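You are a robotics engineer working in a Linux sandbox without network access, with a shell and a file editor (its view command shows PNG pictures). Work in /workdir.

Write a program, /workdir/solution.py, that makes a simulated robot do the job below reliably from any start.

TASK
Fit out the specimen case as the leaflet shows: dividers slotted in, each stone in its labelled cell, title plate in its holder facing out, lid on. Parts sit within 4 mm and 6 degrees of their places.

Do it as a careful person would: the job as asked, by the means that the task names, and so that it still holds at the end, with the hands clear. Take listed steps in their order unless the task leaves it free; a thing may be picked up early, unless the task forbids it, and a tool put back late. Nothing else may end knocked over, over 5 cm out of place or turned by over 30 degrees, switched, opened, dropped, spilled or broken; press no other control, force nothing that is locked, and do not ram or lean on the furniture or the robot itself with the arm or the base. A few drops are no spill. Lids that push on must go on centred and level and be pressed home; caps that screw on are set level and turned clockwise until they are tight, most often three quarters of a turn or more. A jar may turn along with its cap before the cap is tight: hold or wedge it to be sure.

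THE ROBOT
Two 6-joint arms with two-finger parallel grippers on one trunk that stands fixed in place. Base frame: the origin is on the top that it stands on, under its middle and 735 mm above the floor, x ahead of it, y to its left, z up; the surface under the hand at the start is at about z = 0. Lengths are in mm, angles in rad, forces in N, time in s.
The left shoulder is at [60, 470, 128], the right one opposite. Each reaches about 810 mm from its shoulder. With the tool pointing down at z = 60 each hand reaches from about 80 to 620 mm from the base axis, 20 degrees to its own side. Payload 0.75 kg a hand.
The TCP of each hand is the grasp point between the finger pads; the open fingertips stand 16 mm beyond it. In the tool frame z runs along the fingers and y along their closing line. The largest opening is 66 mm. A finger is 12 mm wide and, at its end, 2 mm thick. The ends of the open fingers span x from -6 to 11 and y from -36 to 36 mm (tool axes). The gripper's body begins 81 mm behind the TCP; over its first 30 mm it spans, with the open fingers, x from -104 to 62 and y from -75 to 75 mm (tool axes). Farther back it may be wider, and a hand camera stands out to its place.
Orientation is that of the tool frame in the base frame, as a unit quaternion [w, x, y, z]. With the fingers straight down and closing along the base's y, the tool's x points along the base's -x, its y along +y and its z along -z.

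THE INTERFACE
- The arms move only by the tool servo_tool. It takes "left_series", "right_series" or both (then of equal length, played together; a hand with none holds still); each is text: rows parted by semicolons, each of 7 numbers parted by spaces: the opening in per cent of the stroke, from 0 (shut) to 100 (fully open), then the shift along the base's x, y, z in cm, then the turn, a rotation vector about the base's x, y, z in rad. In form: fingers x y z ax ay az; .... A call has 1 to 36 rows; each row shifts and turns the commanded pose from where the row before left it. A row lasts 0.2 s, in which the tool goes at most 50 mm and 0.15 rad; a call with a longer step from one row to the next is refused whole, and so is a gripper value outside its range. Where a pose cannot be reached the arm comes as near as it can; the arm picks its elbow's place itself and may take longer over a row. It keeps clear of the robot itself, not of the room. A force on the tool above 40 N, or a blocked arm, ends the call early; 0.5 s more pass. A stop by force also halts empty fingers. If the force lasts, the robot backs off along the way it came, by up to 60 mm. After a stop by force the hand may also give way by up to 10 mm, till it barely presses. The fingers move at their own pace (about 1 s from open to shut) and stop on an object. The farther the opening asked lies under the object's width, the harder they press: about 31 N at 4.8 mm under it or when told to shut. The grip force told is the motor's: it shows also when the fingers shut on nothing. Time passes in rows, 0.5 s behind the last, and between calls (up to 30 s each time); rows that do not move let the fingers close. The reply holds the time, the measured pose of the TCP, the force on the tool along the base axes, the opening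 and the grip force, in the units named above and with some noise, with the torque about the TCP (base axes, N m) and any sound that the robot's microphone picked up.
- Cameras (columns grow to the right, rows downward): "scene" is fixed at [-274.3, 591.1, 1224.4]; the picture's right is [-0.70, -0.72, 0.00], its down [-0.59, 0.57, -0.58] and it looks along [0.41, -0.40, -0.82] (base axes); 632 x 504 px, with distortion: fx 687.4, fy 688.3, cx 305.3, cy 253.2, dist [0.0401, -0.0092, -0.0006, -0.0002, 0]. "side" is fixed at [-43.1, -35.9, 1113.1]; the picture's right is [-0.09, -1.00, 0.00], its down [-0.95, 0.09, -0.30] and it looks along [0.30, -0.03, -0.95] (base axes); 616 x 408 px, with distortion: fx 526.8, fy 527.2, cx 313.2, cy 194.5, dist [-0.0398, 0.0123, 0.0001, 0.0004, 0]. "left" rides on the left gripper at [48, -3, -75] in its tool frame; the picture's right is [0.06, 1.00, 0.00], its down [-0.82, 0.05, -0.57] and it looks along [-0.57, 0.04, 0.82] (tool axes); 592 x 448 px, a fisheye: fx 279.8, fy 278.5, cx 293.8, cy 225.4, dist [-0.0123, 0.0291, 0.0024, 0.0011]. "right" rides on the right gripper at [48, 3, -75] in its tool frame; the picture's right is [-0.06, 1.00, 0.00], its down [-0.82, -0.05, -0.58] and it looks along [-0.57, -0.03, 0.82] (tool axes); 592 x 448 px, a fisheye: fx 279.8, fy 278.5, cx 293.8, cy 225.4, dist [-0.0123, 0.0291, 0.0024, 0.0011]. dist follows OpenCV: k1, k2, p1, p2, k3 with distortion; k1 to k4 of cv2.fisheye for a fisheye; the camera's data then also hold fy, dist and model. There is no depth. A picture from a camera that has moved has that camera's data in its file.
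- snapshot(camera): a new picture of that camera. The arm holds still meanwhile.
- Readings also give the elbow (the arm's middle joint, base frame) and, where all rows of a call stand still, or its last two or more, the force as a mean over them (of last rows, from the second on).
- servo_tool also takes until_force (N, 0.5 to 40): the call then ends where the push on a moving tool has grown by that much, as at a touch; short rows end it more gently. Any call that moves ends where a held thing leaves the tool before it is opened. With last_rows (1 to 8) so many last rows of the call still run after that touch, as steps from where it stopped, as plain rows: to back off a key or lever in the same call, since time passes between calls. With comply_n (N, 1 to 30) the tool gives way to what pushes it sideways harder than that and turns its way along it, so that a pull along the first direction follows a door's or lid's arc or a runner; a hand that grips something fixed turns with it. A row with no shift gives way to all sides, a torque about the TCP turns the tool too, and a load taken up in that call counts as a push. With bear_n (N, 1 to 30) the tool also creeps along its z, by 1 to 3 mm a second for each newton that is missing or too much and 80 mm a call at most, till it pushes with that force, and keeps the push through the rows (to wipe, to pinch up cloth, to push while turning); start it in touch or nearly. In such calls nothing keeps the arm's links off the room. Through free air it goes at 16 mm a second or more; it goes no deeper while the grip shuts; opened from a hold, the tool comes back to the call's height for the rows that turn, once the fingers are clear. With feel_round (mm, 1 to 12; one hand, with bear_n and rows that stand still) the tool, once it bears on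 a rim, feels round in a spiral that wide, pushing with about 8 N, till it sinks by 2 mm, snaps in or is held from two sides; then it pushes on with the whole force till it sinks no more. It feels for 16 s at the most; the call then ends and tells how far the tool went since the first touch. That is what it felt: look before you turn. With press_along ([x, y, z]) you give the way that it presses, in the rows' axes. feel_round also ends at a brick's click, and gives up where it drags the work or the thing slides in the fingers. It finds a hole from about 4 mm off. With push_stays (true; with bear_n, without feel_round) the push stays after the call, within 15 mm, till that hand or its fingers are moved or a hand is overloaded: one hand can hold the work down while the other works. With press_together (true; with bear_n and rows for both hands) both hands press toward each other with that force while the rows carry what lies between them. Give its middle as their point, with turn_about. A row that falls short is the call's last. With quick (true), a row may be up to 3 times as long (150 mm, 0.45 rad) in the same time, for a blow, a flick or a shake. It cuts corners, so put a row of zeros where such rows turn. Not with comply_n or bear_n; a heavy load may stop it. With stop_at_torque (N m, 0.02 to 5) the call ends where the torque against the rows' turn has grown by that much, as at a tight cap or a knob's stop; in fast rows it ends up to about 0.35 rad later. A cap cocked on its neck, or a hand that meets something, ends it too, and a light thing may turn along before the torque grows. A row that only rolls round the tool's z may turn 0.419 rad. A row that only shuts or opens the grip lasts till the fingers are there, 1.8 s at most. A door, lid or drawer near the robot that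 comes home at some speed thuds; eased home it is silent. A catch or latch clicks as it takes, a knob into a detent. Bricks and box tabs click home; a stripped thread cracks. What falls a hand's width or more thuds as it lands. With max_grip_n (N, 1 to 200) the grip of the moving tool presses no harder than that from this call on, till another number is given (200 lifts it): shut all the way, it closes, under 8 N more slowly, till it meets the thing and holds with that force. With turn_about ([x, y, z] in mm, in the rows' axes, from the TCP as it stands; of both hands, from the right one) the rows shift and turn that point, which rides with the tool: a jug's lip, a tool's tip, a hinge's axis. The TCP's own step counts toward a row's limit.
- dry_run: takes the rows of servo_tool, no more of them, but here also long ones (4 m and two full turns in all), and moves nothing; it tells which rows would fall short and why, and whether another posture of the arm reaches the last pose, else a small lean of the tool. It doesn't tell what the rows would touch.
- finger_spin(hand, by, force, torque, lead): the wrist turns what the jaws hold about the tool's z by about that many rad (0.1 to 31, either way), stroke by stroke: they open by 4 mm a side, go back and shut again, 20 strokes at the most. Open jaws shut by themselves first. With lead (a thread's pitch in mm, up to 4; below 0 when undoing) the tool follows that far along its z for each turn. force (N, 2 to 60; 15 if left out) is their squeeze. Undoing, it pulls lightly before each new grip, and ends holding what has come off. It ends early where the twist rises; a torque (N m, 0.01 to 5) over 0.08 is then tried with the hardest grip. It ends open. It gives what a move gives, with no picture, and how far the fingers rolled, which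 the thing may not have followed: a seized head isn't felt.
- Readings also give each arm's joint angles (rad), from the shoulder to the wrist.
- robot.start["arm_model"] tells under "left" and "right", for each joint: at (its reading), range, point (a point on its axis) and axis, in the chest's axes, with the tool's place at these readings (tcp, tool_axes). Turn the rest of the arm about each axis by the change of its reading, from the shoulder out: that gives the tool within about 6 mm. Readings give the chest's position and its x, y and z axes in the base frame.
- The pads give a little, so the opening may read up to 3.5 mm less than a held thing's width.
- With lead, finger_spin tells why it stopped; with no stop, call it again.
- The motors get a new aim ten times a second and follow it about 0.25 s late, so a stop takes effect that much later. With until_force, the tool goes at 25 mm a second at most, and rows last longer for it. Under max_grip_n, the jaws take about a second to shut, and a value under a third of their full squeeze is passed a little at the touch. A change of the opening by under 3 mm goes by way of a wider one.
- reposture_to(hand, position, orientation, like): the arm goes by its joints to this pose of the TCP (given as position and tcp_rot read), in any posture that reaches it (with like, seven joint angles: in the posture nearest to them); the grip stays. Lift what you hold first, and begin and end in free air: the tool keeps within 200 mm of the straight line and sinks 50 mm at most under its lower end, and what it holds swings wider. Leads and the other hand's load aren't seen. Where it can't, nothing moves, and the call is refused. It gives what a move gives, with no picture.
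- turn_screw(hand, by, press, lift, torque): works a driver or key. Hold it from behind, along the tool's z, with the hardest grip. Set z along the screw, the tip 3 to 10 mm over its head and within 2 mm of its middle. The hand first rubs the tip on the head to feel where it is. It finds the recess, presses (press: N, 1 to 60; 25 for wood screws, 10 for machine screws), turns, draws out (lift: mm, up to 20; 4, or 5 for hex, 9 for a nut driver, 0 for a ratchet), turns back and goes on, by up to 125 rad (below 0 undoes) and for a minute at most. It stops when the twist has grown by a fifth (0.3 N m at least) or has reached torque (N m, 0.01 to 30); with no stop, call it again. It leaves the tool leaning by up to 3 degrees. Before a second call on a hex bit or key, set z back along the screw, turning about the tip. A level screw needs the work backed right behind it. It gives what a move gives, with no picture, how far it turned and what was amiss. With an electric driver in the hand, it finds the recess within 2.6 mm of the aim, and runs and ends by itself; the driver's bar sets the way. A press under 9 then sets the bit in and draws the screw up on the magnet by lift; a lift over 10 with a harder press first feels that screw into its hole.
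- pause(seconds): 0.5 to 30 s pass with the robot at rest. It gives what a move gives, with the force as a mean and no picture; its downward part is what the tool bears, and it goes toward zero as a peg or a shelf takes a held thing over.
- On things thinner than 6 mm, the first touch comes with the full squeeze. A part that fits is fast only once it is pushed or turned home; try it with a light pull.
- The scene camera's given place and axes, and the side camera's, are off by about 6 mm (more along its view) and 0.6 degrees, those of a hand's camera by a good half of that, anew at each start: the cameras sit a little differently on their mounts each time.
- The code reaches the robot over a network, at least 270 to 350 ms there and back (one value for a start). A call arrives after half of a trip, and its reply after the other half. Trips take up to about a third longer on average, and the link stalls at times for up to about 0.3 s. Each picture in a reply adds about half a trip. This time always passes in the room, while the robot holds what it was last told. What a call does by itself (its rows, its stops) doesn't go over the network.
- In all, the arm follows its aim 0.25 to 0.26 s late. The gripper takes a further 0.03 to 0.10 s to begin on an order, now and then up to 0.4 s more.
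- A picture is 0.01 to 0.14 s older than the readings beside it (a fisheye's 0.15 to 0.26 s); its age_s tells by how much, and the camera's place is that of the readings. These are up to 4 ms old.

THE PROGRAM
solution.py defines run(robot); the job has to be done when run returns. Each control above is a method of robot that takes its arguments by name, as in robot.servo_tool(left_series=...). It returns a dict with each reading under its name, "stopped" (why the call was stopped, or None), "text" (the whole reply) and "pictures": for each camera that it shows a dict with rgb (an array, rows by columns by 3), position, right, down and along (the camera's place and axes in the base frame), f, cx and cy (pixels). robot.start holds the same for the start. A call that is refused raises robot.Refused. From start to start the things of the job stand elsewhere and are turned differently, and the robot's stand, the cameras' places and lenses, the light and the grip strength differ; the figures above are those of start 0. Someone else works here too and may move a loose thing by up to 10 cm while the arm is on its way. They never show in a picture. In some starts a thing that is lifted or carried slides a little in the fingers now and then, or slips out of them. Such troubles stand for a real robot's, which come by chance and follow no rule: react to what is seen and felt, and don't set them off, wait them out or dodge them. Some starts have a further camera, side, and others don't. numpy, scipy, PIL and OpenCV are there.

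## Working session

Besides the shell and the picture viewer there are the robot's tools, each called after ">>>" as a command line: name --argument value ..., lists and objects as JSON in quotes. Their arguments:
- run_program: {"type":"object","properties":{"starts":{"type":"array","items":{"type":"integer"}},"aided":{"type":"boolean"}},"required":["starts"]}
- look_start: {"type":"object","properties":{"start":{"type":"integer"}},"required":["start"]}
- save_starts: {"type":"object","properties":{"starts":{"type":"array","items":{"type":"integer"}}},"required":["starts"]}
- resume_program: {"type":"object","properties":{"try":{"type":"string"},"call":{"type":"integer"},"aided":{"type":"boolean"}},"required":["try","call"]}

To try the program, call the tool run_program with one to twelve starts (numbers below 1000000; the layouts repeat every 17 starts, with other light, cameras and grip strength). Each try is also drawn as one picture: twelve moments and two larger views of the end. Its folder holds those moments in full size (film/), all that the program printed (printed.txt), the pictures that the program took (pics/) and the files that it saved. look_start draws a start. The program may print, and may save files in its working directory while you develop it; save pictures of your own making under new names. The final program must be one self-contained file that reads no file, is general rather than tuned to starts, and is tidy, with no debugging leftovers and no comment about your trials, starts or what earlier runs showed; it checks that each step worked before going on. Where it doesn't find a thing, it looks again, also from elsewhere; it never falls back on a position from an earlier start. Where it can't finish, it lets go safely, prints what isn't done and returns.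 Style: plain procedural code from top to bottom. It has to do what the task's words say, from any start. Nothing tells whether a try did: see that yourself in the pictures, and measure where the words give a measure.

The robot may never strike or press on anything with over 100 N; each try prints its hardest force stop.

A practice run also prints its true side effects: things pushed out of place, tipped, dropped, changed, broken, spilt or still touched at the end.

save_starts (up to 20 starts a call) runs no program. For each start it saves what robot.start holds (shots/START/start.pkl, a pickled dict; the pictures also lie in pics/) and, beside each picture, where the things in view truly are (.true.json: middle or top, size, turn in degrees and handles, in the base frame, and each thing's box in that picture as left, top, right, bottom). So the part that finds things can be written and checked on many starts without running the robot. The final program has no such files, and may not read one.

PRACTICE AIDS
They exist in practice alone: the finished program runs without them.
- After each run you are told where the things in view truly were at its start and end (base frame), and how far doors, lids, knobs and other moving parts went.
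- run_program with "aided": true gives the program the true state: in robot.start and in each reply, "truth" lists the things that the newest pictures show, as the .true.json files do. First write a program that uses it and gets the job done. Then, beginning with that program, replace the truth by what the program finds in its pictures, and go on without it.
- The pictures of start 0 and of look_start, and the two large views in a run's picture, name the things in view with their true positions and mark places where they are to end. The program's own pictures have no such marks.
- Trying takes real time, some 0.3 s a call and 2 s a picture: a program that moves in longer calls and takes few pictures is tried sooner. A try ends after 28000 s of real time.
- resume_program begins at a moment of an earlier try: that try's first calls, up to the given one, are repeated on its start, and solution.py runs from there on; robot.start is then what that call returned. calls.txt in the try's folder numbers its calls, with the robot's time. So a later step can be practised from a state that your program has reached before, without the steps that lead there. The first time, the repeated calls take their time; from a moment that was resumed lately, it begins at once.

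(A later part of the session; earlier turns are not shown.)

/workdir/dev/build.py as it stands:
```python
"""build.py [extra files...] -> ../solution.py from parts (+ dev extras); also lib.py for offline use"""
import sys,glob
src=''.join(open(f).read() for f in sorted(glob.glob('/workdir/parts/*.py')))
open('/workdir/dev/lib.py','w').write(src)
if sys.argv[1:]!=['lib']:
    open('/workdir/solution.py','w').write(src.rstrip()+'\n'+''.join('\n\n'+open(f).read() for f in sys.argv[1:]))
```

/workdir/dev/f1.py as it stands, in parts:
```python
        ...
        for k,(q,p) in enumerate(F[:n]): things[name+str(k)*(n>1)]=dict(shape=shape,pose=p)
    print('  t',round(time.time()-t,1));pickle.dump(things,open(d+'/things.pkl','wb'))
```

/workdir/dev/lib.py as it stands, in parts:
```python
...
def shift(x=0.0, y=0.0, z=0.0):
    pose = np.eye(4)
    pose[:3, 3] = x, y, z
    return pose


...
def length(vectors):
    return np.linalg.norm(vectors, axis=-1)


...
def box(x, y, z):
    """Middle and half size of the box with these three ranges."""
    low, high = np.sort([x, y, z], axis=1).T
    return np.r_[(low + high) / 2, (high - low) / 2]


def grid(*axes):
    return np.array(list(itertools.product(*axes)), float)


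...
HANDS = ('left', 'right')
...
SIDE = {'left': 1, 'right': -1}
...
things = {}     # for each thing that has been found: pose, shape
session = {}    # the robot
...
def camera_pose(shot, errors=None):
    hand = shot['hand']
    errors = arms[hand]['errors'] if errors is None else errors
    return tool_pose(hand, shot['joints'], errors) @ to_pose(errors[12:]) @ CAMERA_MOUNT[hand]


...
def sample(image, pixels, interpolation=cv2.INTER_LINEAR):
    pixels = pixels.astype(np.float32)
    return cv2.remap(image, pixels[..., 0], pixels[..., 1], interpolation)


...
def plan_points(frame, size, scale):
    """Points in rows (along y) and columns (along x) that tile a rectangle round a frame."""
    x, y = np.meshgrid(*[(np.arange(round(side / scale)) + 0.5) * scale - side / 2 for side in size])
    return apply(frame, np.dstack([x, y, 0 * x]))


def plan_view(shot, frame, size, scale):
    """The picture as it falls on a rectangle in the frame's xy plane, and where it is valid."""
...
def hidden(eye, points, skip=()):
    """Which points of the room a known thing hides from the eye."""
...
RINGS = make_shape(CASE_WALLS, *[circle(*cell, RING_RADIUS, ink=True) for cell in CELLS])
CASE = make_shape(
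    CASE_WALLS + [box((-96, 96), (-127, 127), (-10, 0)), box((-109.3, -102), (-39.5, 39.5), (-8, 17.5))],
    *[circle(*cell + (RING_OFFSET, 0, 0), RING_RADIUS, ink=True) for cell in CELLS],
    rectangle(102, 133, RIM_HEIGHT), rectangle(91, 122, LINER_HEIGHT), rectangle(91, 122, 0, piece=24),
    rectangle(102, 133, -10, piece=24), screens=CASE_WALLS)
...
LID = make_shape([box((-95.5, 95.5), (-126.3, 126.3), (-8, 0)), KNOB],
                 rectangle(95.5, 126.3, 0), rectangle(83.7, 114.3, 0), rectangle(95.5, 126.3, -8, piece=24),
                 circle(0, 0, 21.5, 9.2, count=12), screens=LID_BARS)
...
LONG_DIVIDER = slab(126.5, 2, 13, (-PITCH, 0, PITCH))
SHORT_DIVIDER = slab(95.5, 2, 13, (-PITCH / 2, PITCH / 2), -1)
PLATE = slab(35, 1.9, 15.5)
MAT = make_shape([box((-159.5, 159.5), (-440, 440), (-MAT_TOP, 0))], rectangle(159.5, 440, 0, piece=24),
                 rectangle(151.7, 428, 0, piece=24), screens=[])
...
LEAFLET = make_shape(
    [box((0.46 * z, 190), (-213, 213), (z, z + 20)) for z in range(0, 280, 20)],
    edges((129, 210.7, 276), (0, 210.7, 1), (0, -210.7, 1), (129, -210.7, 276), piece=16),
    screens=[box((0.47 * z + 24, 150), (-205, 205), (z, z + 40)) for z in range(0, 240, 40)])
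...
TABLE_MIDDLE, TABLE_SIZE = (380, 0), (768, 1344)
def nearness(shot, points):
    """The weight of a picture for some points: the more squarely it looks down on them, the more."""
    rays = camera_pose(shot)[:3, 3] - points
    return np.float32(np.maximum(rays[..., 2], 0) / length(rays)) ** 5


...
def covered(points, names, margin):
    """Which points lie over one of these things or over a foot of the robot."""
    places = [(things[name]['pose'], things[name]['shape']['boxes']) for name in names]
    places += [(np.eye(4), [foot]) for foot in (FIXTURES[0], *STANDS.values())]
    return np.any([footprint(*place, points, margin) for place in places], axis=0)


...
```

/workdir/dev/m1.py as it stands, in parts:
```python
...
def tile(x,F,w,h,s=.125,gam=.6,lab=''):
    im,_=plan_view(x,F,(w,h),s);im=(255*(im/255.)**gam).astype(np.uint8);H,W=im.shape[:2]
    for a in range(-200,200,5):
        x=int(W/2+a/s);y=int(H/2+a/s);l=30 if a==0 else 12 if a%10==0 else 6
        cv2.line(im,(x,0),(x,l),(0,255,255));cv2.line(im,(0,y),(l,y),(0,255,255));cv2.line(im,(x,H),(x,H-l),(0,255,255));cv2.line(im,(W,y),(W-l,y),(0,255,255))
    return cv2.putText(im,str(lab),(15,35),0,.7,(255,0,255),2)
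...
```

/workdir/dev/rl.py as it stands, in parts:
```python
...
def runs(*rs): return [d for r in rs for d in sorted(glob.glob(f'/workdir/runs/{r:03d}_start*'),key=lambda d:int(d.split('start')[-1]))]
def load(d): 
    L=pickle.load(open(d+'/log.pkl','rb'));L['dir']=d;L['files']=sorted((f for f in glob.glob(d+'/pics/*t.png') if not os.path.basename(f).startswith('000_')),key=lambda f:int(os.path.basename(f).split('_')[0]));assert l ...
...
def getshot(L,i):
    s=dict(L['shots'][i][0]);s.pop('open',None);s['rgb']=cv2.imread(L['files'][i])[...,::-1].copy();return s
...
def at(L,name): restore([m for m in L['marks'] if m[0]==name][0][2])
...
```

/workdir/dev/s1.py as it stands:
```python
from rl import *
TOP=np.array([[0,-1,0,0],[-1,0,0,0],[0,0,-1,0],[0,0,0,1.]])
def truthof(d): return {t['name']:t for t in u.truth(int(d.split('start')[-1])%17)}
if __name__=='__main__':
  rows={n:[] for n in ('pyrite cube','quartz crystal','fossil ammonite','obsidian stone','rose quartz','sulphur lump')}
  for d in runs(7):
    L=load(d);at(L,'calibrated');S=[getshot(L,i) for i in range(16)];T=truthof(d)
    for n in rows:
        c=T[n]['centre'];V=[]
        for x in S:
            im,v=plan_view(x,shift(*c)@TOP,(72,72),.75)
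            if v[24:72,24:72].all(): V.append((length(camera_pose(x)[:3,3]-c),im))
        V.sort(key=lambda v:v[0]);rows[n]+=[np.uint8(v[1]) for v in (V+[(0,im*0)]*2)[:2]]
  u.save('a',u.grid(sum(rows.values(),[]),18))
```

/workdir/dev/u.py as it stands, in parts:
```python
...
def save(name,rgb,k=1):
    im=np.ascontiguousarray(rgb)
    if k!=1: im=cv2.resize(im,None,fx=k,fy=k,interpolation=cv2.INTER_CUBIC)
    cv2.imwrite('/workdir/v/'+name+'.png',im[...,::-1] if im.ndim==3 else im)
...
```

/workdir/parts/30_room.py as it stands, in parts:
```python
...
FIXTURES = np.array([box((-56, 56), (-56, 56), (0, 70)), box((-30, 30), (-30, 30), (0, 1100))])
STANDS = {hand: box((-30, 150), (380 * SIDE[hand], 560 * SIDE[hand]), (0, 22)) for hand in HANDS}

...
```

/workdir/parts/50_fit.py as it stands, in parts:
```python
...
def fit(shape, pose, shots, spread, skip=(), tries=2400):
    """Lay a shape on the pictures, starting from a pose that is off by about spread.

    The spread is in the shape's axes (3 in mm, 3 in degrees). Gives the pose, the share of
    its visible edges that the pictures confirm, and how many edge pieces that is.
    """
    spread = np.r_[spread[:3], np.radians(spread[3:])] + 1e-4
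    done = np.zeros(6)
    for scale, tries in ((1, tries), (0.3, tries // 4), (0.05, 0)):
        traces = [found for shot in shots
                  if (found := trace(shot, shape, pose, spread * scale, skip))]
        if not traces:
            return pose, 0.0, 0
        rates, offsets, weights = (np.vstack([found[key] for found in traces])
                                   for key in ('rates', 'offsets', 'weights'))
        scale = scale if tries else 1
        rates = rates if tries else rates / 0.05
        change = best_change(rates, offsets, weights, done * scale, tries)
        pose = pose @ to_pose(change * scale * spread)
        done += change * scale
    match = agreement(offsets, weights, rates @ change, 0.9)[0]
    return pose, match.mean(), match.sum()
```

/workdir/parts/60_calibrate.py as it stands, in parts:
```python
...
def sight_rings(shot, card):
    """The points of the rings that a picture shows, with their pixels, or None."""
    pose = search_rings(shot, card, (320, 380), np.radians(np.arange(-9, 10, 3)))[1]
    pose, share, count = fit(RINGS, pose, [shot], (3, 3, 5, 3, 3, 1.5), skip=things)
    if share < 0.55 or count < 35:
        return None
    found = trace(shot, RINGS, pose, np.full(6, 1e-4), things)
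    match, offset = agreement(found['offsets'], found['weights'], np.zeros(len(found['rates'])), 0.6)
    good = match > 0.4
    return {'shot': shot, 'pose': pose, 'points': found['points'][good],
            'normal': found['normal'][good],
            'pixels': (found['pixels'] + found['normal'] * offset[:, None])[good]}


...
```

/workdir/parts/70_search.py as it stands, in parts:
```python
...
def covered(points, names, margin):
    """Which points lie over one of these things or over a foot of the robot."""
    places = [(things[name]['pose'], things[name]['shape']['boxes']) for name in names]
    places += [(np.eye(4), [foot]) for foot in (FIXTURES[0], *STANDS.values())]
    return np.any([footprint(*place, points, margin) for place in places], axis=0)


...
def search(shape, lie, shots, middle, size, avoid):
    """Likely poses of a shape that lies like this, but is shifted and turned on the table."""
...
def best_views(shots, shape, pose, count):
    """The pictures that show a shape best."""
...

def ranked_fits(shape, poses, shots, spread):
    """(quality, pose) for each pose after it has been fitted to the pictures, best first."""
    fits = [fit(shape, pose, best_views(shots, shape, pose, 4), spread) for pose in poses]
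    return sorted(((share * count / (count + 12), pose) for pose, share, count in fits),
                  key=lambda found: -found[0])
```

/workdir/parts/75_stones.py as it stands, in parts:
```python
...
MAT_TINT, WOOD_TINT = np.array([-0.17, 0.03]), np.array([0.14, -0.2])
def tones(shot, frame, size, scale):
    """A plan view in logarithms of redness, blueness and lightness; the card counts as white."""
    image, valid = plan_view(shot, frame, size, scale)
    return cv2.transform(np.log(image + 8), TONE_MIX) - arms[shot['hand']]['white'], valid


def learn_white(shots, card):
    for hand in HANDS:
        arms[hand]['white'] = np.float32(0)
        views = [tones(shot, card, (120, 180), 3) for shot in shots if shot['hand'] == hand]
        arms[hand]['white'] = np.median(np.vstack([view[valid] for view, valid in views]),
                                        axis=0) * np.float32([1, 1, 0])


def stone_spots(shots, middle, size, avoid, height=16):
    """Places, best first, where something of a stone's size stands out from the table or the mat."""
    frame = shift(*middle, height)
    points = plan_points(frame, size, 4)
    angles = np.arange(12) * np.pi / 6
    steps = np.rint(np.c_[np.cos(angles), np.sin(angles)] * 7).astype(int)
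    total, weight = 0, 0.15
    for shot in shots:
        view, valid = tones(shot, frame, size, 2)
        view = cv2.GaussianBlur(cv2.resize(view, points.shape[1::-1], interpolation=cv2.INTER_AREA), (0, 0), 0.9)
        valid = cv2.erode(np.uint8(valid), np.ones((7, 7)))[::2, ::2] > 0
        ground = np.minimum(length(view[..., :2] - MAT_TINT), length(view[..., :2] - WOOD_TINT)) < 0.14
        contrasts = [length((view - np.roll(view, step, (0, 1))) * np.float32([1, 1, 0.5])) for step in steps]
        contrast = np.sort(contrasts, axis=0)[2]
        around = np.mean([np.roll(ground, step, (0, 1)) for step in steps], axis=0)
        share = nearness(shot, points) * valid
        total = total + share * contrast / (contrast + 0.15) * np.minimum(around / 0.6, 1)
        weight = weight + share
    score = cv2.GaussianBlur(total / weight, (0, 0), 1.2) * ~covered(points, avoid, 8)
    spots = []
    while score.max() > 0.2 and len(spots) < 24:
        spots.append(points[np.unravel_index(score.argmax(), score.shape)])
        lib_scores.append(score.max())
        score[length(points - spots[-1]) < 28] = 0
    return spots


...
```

View /workdir/v/a.png

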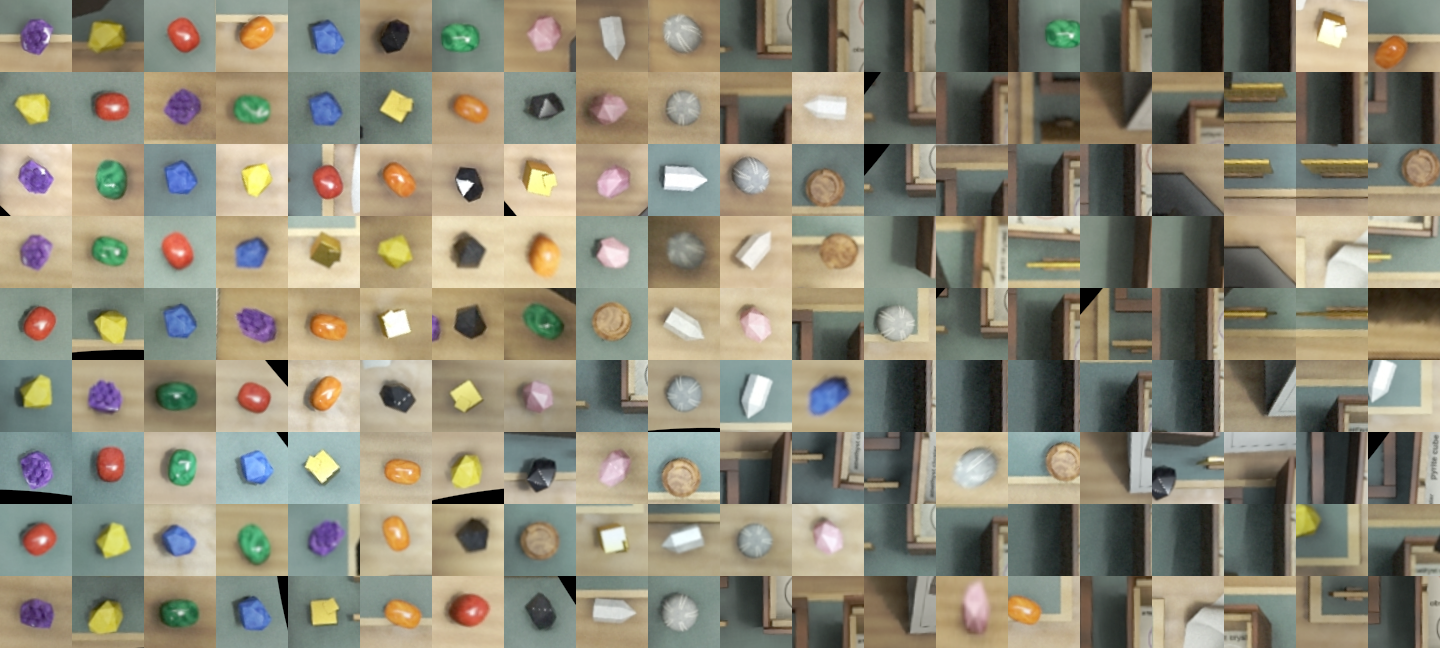

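```bash
cd /workdir; python - <<'E'
p='parts/75_stones.py'
s=open(p).read()
a=s.index('def stone_spots')
s=s[:a]+'''def is_ground(view):
    return np.minimum(length(view[..., :2] - MAT_TINT), length(view[..., :2] - WOOD_TINT)) < 0.14


def stone_spots(shots, middle, size, avoid, height=15):
    """Places, best first, where something of a stone's size stands out from the table or the mat."""
    frame = shift(*middle, height)
    points = plan_points(frame, size, 4)
    free = ~covered(points, avoid, 5)
    angles = np.arange(12) * np.pi / 6
    steps = np.rint(np.c_[np.cos(angles), np.sin(angles)] * 7).astype(int)
    total, weight = 0, 0.1
    for shot in shots:
        view, valid = tones(shot, frame, size, 2)
        view = cv2.resize(view, points.shape[1::-1], interpolation=cv2.INTER_AREA)
        view = cv2.GaussianBlur(view, (0, 0), 0.9)
        share = nearness(shot, points)
        valid = valid[::2, ::2] & free & (share > 0.02)
        valid[valid] = ~hidden(camera_pose(shot)[:3, 3], points[valid], set(things) - set(avoid))
        valid = cv2.erode(np.uint8(valid), np.ones((3, 3))) > 0
        known = np.array([np.roll(valid, step, (0, 1)) for step in steps])
        ground = np.array([np.roll(is_ground(view), step, (0, 1)) for step in steps]) & known
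        contrasts = [length((view - np.roll(view, step, (0, 1))) * np.float32([1, 1, 0.5])) for step in steps]
        contrast = np.sort(np.where(known, contrasts, 9), axis=0)[1]
        share *= valid & (known.sum(axis=0) > 6)
        total = total + share * contrast / (contrast + 0.15) * np.minimum(ground.sum(axis=0) / 6, 1)
        weight = weight + share
    score = cv2.GaussianBlur(total / weight, (0, 0), 1.3)
    spots = []
    while score.max() > 0.17 and len(spots) < 30:
        spots.append(points[np.unravel_index(score.argmax(), score.shape)])
        lib_scores.append(score.max())
        score[length(points - spots[-1]) < 30] = 0
    return spots


def best_ring(scores):
    """For each ray (row), the step (column) at which a smooth closed line gains the most."""
    rays, steps = scores.shape
    bend = 0.035 * np.subtract.outer(np.arange(steps), np.arange(steps)) ** 2
    total, sources = np.zeros(steps), []
    for row in np.tile(scores, (2, 1)):
        sources.append((total - bend).argmax(axis=1))
        total = (total - bend).max(axis=1) + row
    line = [total.argmax()]
    for source in sources[:0:-1]:
        line.append(source[line[-1]])
    return np.roll(line[::-1][rays // 2:rays // 2 + rays], rays // 2)


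def stone_outline(shot, middle):
    """Trace the stone that lies about here: its middle, its widths, its colours; or None."""
    angles, radii = np.arange(48) * np.pi / 24, np.arange(0, 32, 0.5)
    rays = np.c_[np.cos(angles), np.sin(angles)]
    for _ in range(3):
        view, valid = tones(shot, shift(*middle), (66, 66), 0.5)
        pixels = 65.5 + 2 * rays[:, None] * radii[:, None]
        polar, valid = sample(cv2.GaussianBlur(view, (0, 0), 1.2), pixels), sample(np.uint8(valid), pixels, 0) > 0
        if valid[:, :40].mean() < 0.97:
            return None
        ground = polar[:, -10:].mean(axis=1)
        change = polar - ground[:, None]
        unlike = (length(change[..., :2]) / 0.12) ** 2 + (change[..., 2] / np.where(change[..., 2] > 0, 0.2, 0.45)) ** 2
        unlike = cv2.blur(np.float32(unlike / (unlike + 1)), (7, 1))
        edge = length(np.gradient(polar, axis=1) * [1, 1, 0.6]) ** 2
        edge = edge / (edge + 0.025 ** 2)
        scores = edge + np.roll(unlike, 4, axis=1) - np.roll(unlike, -5, axis=1)
        line = 14 + best_ring(scores[:, 14:54])
        hull = cv2.convexHull(np.float32(rays * radii[line, None]))
        moments = cv2.moments(hull)
        offset = np.array([moments['m10'], moments['m01'], 0]) / moments['m00']
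        middle = middle + offset
        if length(offset) < 1.5:
            break
    inside = polar[(radii < 0.8 * radii[line, None]) & (radii > 2)]
    on_wood = ground[:, 0] - ground[:, 1] > 0.07
    return {'middle': middle, 'hull': hull[:, 0] - offset[:2], 'area': moments['m00'],
            'closed': np.sort(scores[np.arange(48), line])[:32].mean(),
            'tone': np.median(inside, axis=0) - (0, 0, np.median(ground[:, 2] - 0.3 * on_wood)),
            'spread': np.std(inside, axis=0), 'ground': is_ground(ground).mean()}


lib_scores = []
'''
open(p,'w').write(s)
E
cd dev; python build.py lib; cat > f2.py <<'E'
from s1 import *
import sys
rows=[]
def crop(x,o,p):
    im=np.uint8(255*(plan_view(x,shift(*(o['middle'] if o else p)),(60,60),.75)[0]/255)**.7)
    if o: cv2.polylines(im,[np.int32((o['hull']/.75+39.5)*16)],True,(255,0,255),1,cv2.LINE_AA,4);cv2.putText(im,'%.2f'%o['closed'],(0,10),0,.35,(255,255,0))
    return im
for d in runs(int(sys.argv[1])):
    L=load(d);at(L,'calibrated');S=[getshot(L,i) for i in range(32)];things.clear();things.update(pickle.load(open(d+'/things.pkl','rb')));t=time.time()
    learn_white(S[16:],session['card']);lib.lib_scores.clear()
    P=stone_spots(S[:16],TABLE_MIDDLE,TABLE_SIZE,[k for k in things if k!='mat']);print(d,len(P),round(time.time()-t,1),np.array(lib.lib_scores)[8:18]);R=[]
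    for p in P[:18]:
        x=max(S[:16],key=lambda x:nearness(x,p)*plan_view(x,shift(*p),(52,52),4)[1].all());R.append(crop(x,stone_outline(x,p),p))
    rows+=R+[R[0]*0]*(18-len(R))
u.save('a',u.grid(rows,18))
E
python f2.py 7
```

```text
/workdir/runs/007_start0 30 2.0 [0.63 0.6  0.51 0.5  0.49 0.45 0.45 0.44 0.43 0.43]
/workdir/runs/007_start1 30 1.9 [0.65 0.61 0.56 0.49 0.48 0.45 0.45 0.42 0.41 0.41]
/workdir/runs/007_start2 30 1.9 [0.64 0.62 0.61 0.51 0.5  0.48 0.48 0.47 0.47 0.46]
/workdir/runs/007_start3 30 2.0 [0.64 0.62 0.6  0.56 0.52 0.52 0.52 0.48 0.46 0.44]
/workdir/runs/007_start4 30 1.9 [0.65 0.6  0.58 0.54 0.53 0.48 0.46 0.44 0.44 0.42]
/workdir/runs/007_start5 30 2.0 [0.64 0.6  0.57 0.51 0.5  0.49 0.47 0.46 0.44 0.43]
/workdir/runs/007_start6 30 1.9 [0.63 0.55 0.51 0.51 0.49 0.48 0.47 0.44 0.43 0.42]
/workdir/runs/007_start7 30 2.0 [0.66 0.63 0.63 0.58 0.48 0.46 0.44 0.44 0.43 0.42]
/workdir/runs/007_start8 30 1.9 [0.6  0.55 0.55 0.51 0.49 0.47 0.43 0.43 0.42 0.41]
```

View /workdir/v/a.png

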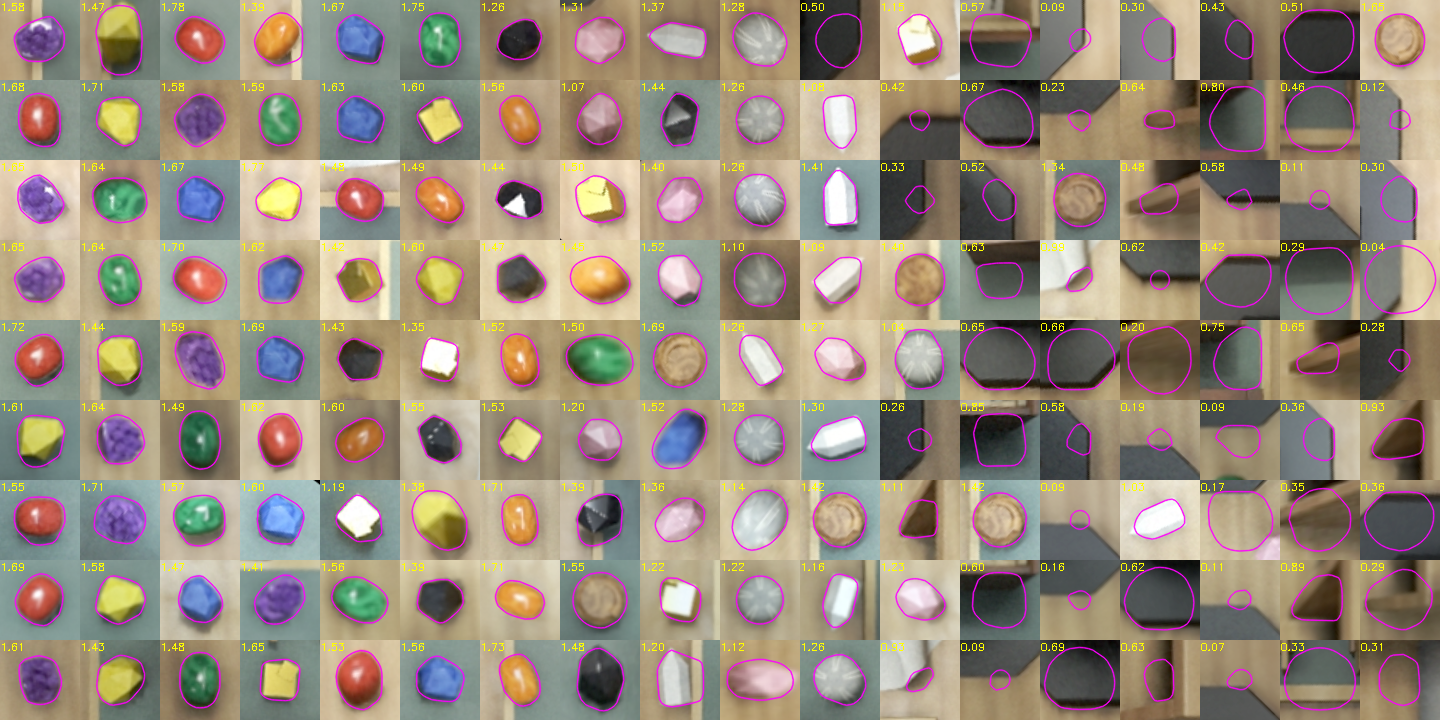

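```bash
cd /workdir; python - <<'E'
p='parts/30_room.py'
s=open(p).read()
s=s.replace("STANDS = {hand: box((-30, 150), (380 * SIDE[hand], 560 * SIDE[hand]), (0, 22)) for hand in HANDS}",
"STANDS = {hand: [(68, 470 * SIDE[hand], 11, x, y, 11) for x, y in ((100, 42), (72, 72), (42, 100))]\n          for hand in HANDS}")
open(p,'w').write(s)
p='parts/70_search.py'
s=open(p).read()
s=s.replace("[(np.eye(4), [foot]) for foot in (FIXTURES[0], *STANDS.values())]","[(np.eye(4), np.array(foot)) for foot in (FIXTURES, *STANDS.values())]")
open(p,'w').write(s)
p='parts/75_stones.py'
s=open(p).read()
s=s.replace("len(spots) < 30","len(spots) < 50")
open(p,'w').write(s)
E
cd dev; python build.py lib; cat > f3.py <<'E'
from s1 import *
import sys
F={}
for d in runs(*map(int,sys.argv[1:])):
    L=load(d);at(L,'calibrated');S=[getshot(L,i) for i in range(32)];things.clear();things.update(pickle.load(open(d+'/things.pkl','rb')));t=time.time();T=truthof(d)
    learn_white(S[16:],session['card']);lib.lib_scores.clear()
    P=stone_spots(S[:16],TABLE_MIDDLE,TABLE_SIZE,[k for k in things if k!='mat']);got=[];seen=[]
    for k,p in enumerate(P):
        O=[]
        for x in sorted(S,key=lambda x:-nearness(x,p)):
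            if nearness(x,p)<.1 or len(O)==3: break
            if hidden(camera_pose(x)[:3,3],p[None]).any(): continue
            o=stone_outline(x,p)
            if o: o['near']=float(nearness(x,p));O.append(o)
        if not O: continue
        c=np.median([o['closed'] for o in O]);m=O[0]['middle']
        if c<.8 or any(length(m-q)<15 for q in seen): continue
        seen.append(m);n=min(T,key=lambda n:length(m[:2]-T[n]['centre'][:2]))
        if length(m[:2]-T[n]['centre'][:2])>18:
            n='carnelian' if O[0]['tone'][0]>.4 and O[0]['tone'][1]<-.4 else 'urchin' if abs(O[0]['tone'][0])<.1 and c>1 and O[0]['area']>800 else 'other'
        if n=='other' or n in got: print('  other',k,m,c,O[0]['tone'],O[0]['area'],O[0]['ground']);continue
        got.append(n)
        if k>14 or O[0]['near']<.4: print('  ',n,k,round(lib.lib_scores[k],2),m,[round(o['near'],2) for o in O])
        for o in O:
            r=cv2.minAreaRect(np.float32(o['hull']))[1];F.setdefault(n,[]).append(np.r_[o['tone'],o['spread'],o['area']**.5,min(r),max(r),o['closed'],o['near']])
    print(d,len(P),len(got),round(time.time()-t,1))
for n in sorted(F):
    A=np.array(F[n]);A=A[A[:,-1]>.4];print('%-18s'%n,len(A),np.median(A,0)[:-1],np.std(A,0)[:-1])
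pickle.dump(F,open('stonefeat.pkl','wb'))
E
python f3.py 7
```

```text
   urchin 9 0.6 [ 632.72 -255.54   15.  ] [0.39, 0.29, 0.26]
  other 18 [247.22 405.72  15.  ] 0.84297047213793 [-0.12  0.   -0.08] 1051.199135795775 0.9375
/workdir/runs/007_start0 50 12 3.6
  other 14 [ 691.2  -634.85   15.  ] 1.0335720435014117 [ 0.4  -0.47 -0.96] 947.0335360841846 0.6875
   fossil ammonite 15 0.39 [ 146.69 -170.04   15.  ] [0.95, 0.74, 0.26]
  other 18 [ 697.45 -609.54   15.  ] 0.8412952574635949 [ 0.2  -0.24 -0.95] 486.66405959838016 0.5416666666666666
  other 31 [ 534.11 -553.71   15.  ] 1.0368218153002764 [ 0.1  -0.07 -1.05] 200.85949093101297 0.375
/workdir/runs/007_start1 50 12 3.4
  other 20 [241.57 455.73  15.  ] 0.8598932369053356 [-0.12  0.02 -0.08] 1322.2122764410406 0.9583333333333334
  other 26 [ 693.62 -639.69   15.  ] 0.9238838255384325 [ 0.36 -0.45 -0.96] 776.5669500361741 0.8541666666666666
  other 33 [ 510.6  -575.18   15.  ] 0.8878679004639196 [-0.03  0.06  0.74] 1922.0610310043858 0.5416666666666666
  other 48 [229.8  642.64  15.  ] 0.8059536457840913 [-0.01 -0.02 -0.06] 447.97083300927306 0.4791666666666667
/workdir/runs/007_start2 50 12 3.3
  other 7 [ 281.48 -574.04   15.  ] 1.4104529682145628 [ 0.4  -0.87 -0.04] 1178.6734690807527 1.0
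  other 13 [ 532.25 -519.38   15.  ] 1.0636856691293546 [ 0.15 -0.22 -0.49] 231.63881664371968 0.5833333333333334
  other 18 [244.05 353.82  15.  ] 0.9036510101547883 [-0.15 -0.06 -0.02] 991.5819243117621 0.8958333333333334
/workdir/runs/007_start3 50 11 3.3
   amethyst cluster 2 0.76 [ 629.53 -206.06   15.  ] [0.32, 0.3, 0.19]
   malachite pebble 7 0.68 [ 676.96 -312.36   15.  ] [0.34, 0.22]
  other 14 [ 679.84 -427.86   15.  ] 0.8441051479526579 [ 0.3 -0.4 -0.4] 340.02150873720996 0.875
  other 15 [ 683.33 -638.04   15.  ] 1.0826319002603286 [ 0.37 -0.52 -0.97] 879.1449244336034 0.6041666666666666
  other 27 [241.8  453.76  15.  ] 0.8768339933123473 [-0.1  -0.03 -0.09] 1464.4150054510746 0.9375
  other 40 [435.4  653.59  15.  ] 0.8028278077360804 [-0.01 -0.03  0.  ] 1460.778731053907 0.375
/workdir/runs/007_start4 50 12 3.4
   malachite pebble 2 0.77 [  81.63 -307.2    15.  ] [0.38, 0.34, 0.32]
   sodalite stone 8 0.64 [  45.1  -217.28   15.  ] [0.17, 0.11]
  other 12 [ 690.28 -636.77   15.  ] 0.929470622593127 [ 0.4  -0.52 -1.06] 916.9107134859615 0.8541666666666666
  other 16 [ 533.84 -554.91   15.  ] 1.0785253159744226 [ 0.06 -0.04 -1.16] 181.43390122577347 0.5833333333333334
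  other 26 [ 698.2  -608.31   15.  ] 0.8295483444895213 [ 0.17 -0.21 -1.08] 577.1212710055514 0.7083333333333334
  other 29 [434.35 658.59  15.  ] 0.8785148630901711 [-0.06  0.01  0.09] 1845.1643528983514 0.5625
   fossil ammonite 31 0.34 [172.47 201.62  15.  ] [0.8, 0.78, 0.25]
  other 40 [238.1  -45.55  15.  ] 0.8293290198776302 [ 0.07 -0.15 -0.26] 1740.217761025374 0.9166666666666666
/workdir/runs/007_start5 50 12 3.4
   urchin 9 0.55 [  73.27 -184.26   15.  ] [0.16]
  other 11 [ 633.4  -629.93   15.  ] 1.112074049330377 [ 0.37 -0.51 -1.08] 652.5331448567111 0.9166666666666666
/workdir/runs/007_start6 50 12 3.3
  other 13 [ 689.77 -634.72   15.  ] 0.8917751813919719 [ 0.39 -0.49 -1.  ] 1028.1162752321607 0.75
  other 17 [235.26 464.65  15.  ] 0.8585122976671606 [-0.1  -0.01  0.02] 1581.376635879078 0.9583333333333334
/workdir/runs/007_start7 50 12 3.3
  other 11 [ 522.67 -514.49   15.  ] 0.9264423757516118 [ 0.15 -0.15 -0.53] 232.29701164366173 0.5416666666666666
  other 15 [235.91 359.46  15.  ] 0.9216804874558925 [-0.13  0.02 -0.16] 993.7729619683853 0.9583333333333334
   fossil ammonite 16 0.4 [ 156.24 -184.07   15.  ] [0.93, 0.74, 0.57]
  other 18 [515.15 385.59  15.  ] 0.8854040358925064 [ 0.13 -0.26  0.45] 860.6134819812471 0.8125
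/workdir/runs/007_start8 50 11 3.2
amethyst cluster   19 [ 0.42  0.93 -0.25  0.07  0.14  0.2  32.11 32.   37.48  1.62] [0.02 0.04 0.11 0.02 0.03 0.04 0.93 1.7  1.98 0.08]
carnelian          19 [ 0.51 -0.86  0.03  0.11  0.27  0.25 29.93 27.7  38.82  1.55] [0.08 0.06 0.08 0.02 0.03 0.05 1.24 2.75 1.35 0.12]
fossil ammonite    21 [ 0.23 -0.24  0.07  0.03  0.05  0.12 35.11 38.82 39.9   1.4 ] [0.08 0.07 0.21 0.05 0.03 0.04 5.75 6.51 6.38 0.34]
jasper pebble      20 [ 1.05 -0.15 -0.38  0.28  0.1   0.35 32.22 32.99 37.96  1.69] [0.02 0.03 0.04 0.03 0.01 0.05 1.45 2.36 2.26 0.1 ]
malachite pebble   15 [-0.94 -0.41 -0.18  0.24  0.12  0.3  32.81 31.   39.91  1.57] [0.05 0.02 0.08 0.04 0.02 0.07 1.22 2.7  1.9  0.07]
obsidian stone     18 [-0.02  0.11 -0.94  0.06  0.08  0.29 28.8  29.89 35.55  1.43] [0.03 0.02 0.18 0.02 0.04 0.21 1.66 3.11 1.77 0.08]
pyrite cube        22 [ 0.06 -0.68  0.43  0.05  0.13  0.25 29.23 29.57 33.76  1.42] [0.07 0.39 0.44 0.04 0.09 0.14 2.04 2.27 4.5  0.14]
quartz crystal     23 [-0.02  0.07  0.66  0.02  0.02  0.14 30.03 25.32 40.59  1.23] [0.02 0.02 0.18 0.01 0.03 0.11 3.06 4.64 2.69 0.16]
rose quartz        14 [ 0.18  0.14  0.59  0.06  0.02  0.23 29.99 30.47 36.76  1.31] [0.05 0.02 0.07 0.02 0.01 0.06 1.   1.63 2.15 0.11]
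sodalite stone     21 [-0.36  0.7  -0.06  0.05  0.07  0.2  31.28 32.99 36.6   1.59] [0.06 0.09 0.06 0.02 0.03 0.14 1.71 1.6  2.94 0.08]
sulphur lump       23 [ 0.04 -0.96  0.38  0.02  0.18  0.26 32.49 33.43 37.87  1.53] [0.01 0.1  0.18 0.02 0.06 0.15 2.08 1.93 3.6  0.13]
urchin             17 [-0.04  0.06  0.47  0.01  0.02  0.14 33.98 36.11 39.97  1.24] [0.01 0.02 0.07 0.01 0.01 0.1  2.59 2.1  4.13 0.09]
```

```bash
cd /workdir
python - <<'E'
p='parts/50_fit.py'
s=open(p).read()
s=s.replace('''    The spread is in the shape's axes (3 in mm, 3 in degrees). Gives the pose, the share of
    its visible edges that the pictures confirm, and how many edge pieces that is.
''','''    The spread is in the shape's axes (3 in mm, 3 in degrees). Gives the pose and a quality
    (0 to 1) that is high if the pictures confirm many edges, in every part of the shape.
''')
s=s.replace("            return pose, 0.0, 0\n","            return pose, 0.0\n")
s=s.replace('''        rates, offsets, weights = (np.vstack([found[key] for found in traces])
                                   for key in ('rates', 'offsets', 'weights'))''','''        points, rates, offsets, weights = (np.vstack([found[key] for found in traces])
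                                           for key in ('points', 'rates', 'offsets', 'weights'))''')
s=s.replace('''    return pose, match.mean(), match.sum()
''','''    part = (3 * points[:, 0] / (np.abs(shape['edges'][:, 0]).max() + 0.1) + 3).astype(int)
    shares = (np.bincount(part, match) + 6 * match.mean()) / (np.bincount(part) + 6)
    return pose, (2 * match.mean() + shares.min()) / 3 * match.sum() / (match.sum() + 3)
''')
open(p,'w').write(s)
p='parts/60_calibrate.py'
s=open(p).read()
s=s.replace('''    pose, share, count = fit(RINGS, pose, [shot], (3, 3, 5, 3, 3, 1.5), skip=things)
    if share < 0.55 or count < 35:
        return None
''','''    pose, quality = fit(RINGS, pose, [shot], (3, 3, 5, 3, 3, 1.5), skip=things)
    if quality < 0.48:
        return None
''')
s=s.replace('''    good = match > 0.4
''','''    good = match > 0.4
    if good.sum() < 35:
        return None
''')
open(p,'w').write(s)
p='parts/70_search.py'
s=open(p).read()
a=s.index('def ranked_fits')
s=s[:a]
open(p,'w').write(s)
E
cd dev; python build.py lib; cat > f1.py <<'E'
from s1 import *
import sys
for d in runs(int(sys.argv[1])):
    L=load(d);at(L,'calibrated');S=[getshot(L,i) for i in range(16)];things.clear();t=time.time()
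    things['case']=dict(shape=CASE,pose=session['card']@shift(3.1));print('case %.2f'%fit(CASE,things['case']['pose'],best_views(S,CASE,things['case']['pose'],4),(3,3,1,.3,.3,1))[1],end=';')
    for name,shape,lie,n,sp in (('mat',MAT,shift(z=9),1,(3,3,1,.1,.1,.5)),('leaflet',LEAFLET,shift(),1,(3,12,.5,.1,1,1)),('lid',LID,shift(z=18),1,(2,2,2,1,1,1)),('long',LONG_DIVIDER,shift(z=22),2,(4,2,1,.2,1,1)),('short',SHORT_DIVIDER,shift(z=22),3,(4,2,1,.2,1,1)),('plate',PLATE,shift(z=24.5),1,(4,2,1,.2,1,2))):
        if name=='leaflet': P=search(shape,lie,S,(650,0),(304,800),['mat','case'])
        else: P=search(shape,lie,S,TABLE_MIDDLE,TABLE_SIZE,[k for k in things if k!='mat'])
        F=sorted([fit(shape,p,best_views(S,shape,p,4),sp)[::-1] for p in P],key=lambda f:-f[0]);print(' %s'%name,*[f'{q:.2f}' for q,p in F[:n+1]],end=';')
        for k,(q,p) in enumerate(F[:n]): things[name+str(k)*(n>1)]=dict(shape=shape,pose=p)
    print('  t',round(time.time()-t,1));pickle.dump(things,open(d+'/things.pkl','wb'))
E
python f1.py 7
```

```text
case 0.75; mat 0.78 0.50; leaflet 0.84 0.48; lid 0.82 0.42; long 0.87 0.83 0.55; short 0.88 0.88 0.82 0.44; plate 0.74 0.38;  t 12.6
case 0.68; mat 0.73 0.44; leaflet 0.83 0.54; lid 0.70 0.36; long 0.78 0.69 0.53; short 0.84 0.82 0.73 0.43; plate 0.77 0.37;  t 9.5
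case 0.80; mat 0.81 0.50; leaflet 0.78 0.47; lid 0.81 0.38; long 0.85 0.81 0.59; short 0.88 0.87 0.77 0.53; plate 0.75 0.40;  t 9.6
case 0.65; mat 0.67 0.48; leaflet 0.77 0.39; lid 0.78 0.35; long 0.86 0.79 0.55; short 0.74 0.67 0.65 0.55; plate 0.76 0.41;  t 9.3
case 0.75; mat 0.82 0.52; leaflet 0.66 0.50; lid 0.82 0.34; long 0.84 0.84 0.54; short 0.89 0.87 0.76 0.47; plate 0.80 0.54;  t 9.4
case 0.77; mat 0.80 0.46; leaflet 0.66 0.55; lid 0.76 0.41; long 0.77 0.76 0.53; short 0.83 0.80 0.69 0.47; plate 0.76 0.34;  t 9.0
case 0.73; mat 0.80 0.51; leaflet 0.78 0.45; lid 0.75 0.34; long 0.87 0.80 0.59; short 0.87 0.87 0.86 0.50; plate 0.76 0.43;  t 8.6
case 0.70; mat 0.67 0.49; leaflet 0.60 0.47; lid 0.72 0.35; long 0.75 0.73 0.54; short 0.82 0.78 0.67 0.39; plate 0.75 0.36;  t 8.6
case 0.74; mat 0.77 0.48; leaflet 0.63 0.46; lid 0.76 0.40; long 0.80 0.75 0.57; short 0.81 0.75 0.75 0.44; plate 0.79 0.65;  t 9.0
```

```bash
cd /workdir; ls parts; cat parts/70_search.py | sed -n 1,110p
```

```text
10_geometry.py
20_arms.py
30_room.py
40_pictures.py
45_shapes.py
50_fit.py
60_calibrate.py
70_search.py
75_stones.py
# --------------------------------------------------------------------------
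# Searching for things by their outlines
# --------------------------------------------------------------------------

TABLE_MIDDLE, TABLE_SIZE = (380, 0), (768, 1344)


def nearness(shot, points):
    """The weight of a picture for some points: the more squarely it looks down on them, the more."""
    rays = camera_pose(shot)[:3, 3] - points
    return np.float32(np.maximum(rays[..., 2], 0) / length(rays)) ** 5


def footprint(pose, boxes, points, margin):
    """Which points lie over some boxes, seen from above."""
    corners = np.vstack([part[:3] + (part[3:] + 0.1) * grid(*[(-1, 1)] * 3) for part in boxes])
    outline = cv2.convexHull(np.float32(apply(pose, corners)[:, :2]))[:, 0]
    inside = np.ones(points.shape[:-1], bool)
    for corner, side in zip(outline, np.roll(outline, -1, axis=0) - outline):
        inside[inside] = (points[inside][:, :2] - corner) @ (side[::-1] * [1, -1]) < margin * length(side)
    return inside


def covered(points, names, margin):
    """Which points lie over one of these things or over a foot of the robot."""
    places = [(things[name]['pose'], things[name]['shape']['boxes']) for name in names]
    places += [(np.eye(4), np.array(foot)) for foot in (FIXTURES, *STANDS.values())]
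    return np.any([footprint(*place, points, margin) for place in places], axis=0)


def plan_edges(shots, frame, size):
    """The edges in a level plane that the pictures agree on, as vectors of twice their angle."""
    points = plan_points(frame, size, 8)
    total, weight = 0, 0.1
    for shot in shots:
        image, valid = plan_view(shot, frame, size, 1.0)
        image = np.log(cv2.GaussianBlur(image, (0, 0), 0.7) + 10)
        dx, dy = (cv2.Sobel(image, -1, order, 1 - order, scale=0.125) for order in (1, 0))
        vectors = cv2.merge([cv2.transform(part, np.ones((1, 3))) for part in (dy * dy - dx * dx, -2 * dx * dy)])
        share = cv2.resize(nearness(shot, points), size) * valid
        vectors *= (share / (cv2.magnitude(*cv2.split(vectors)) + 0.04 ** 2))[..., None]
        total, weight = total + vectors, weight + share
    total = total / weight[..., None]
    return total - cv2.blur(total, (21, 21))


def search(shape, lie, shots, middle, size, avoid):
    """Likely poses of a shape that lies like this, but is shifted and turned on the table."""
    middles, halves = apply(lie, shape['edges'][:, :3]), shape['edges'][:, 3:6] @ lie[:3, :3].T
    levels, counts = np.unique(middles[:, 2].round(1), return_counts=True)
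    level = levels[counts > len(middles) / 10].max()
    top = np.flatnonzero(np.abs(middles[:, 2] - level) < 0.1)
    top = top[::1 + len(top) // 70]
    frame = shift(*middle, level)
    vectors = cv2.GaussianBlur(plan_edges(shots, frame, size), (0, 0), 1.0)
    vectors = cv2.resize(vectors, None, fx=0.5, fy=0.5, interpolation=cv2.INTER_AREA)
    points = plan_points(frame, size, 2)
    vectors[covered(points, avoid, 6)] = 0
    reach = int(length(middles[top, :2]).max() / 2) + 2
    across, diagonal = (np.pad(layer, reach) for layer in cv2.split(vectors))
    rows, columns = vectors.shape[:2]
    directions = (2 * np.arctan2(halves[top, 1], halves[top, 0]) + 1).round(3) % 6.283 - 1
    best, best_angle = np.zeros((2, rows, columns), np.float32)
    for angle in np.arange(-np.pi / 2, np.pi / 2, max(1.6 / reach, 0.015)):
        score = np.zeros((rows, columns), np.float32)
        steps = np.rint(apply(turn('z', angle), middles[top]) / 2).astype(int) + reach
        for direction in np.unique(directions.round(2)):
            doubled = direction + 2 * angle
            layer = cv2.addWeighted(across, np.cos(doubled), diagonal, np.sin(doubled), 0)
            for x, y, _ in steps[directions.round(2) == direction]:
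                score += layer[y:y + rows, x:x + columns]
        best_angle[score > best] = angle
        np.maximum(best, score, out=best)
    poses = []
    for _ in range(12):
        column, row = cv2.minMaxLoc(best)[3]
        poses.append(shift(*points[row, column, :2]) @ turn('z', best_angle[row, column]) @ lie)
        core = np.percentile(middles[top, :2], (15, 85), axis=0).T
        best[footprint(poses[-1] @ inverse(lie), [box(*core, (0, 0))], points, 8)
             & (np.abs(np.sin(best_angle - best_angle[row, column])) < 0.3)] = 0
    return poses


def best_views(shots, shape, pose, count):
    """The pictures that show a shape best."""
    points = apply(pose, shape['edges'][::3, :3])

    def worth(shot):
        local = apply(inverse(camera_pose(shot)), points)
        seen = sample(open_view(shot), project(shot, local)[None], cv2.INTER_NEAREST)[0]
        return (seen / length(local)).sum()

    return sorted(shots, key=worth, reverse=True)[:count]
```

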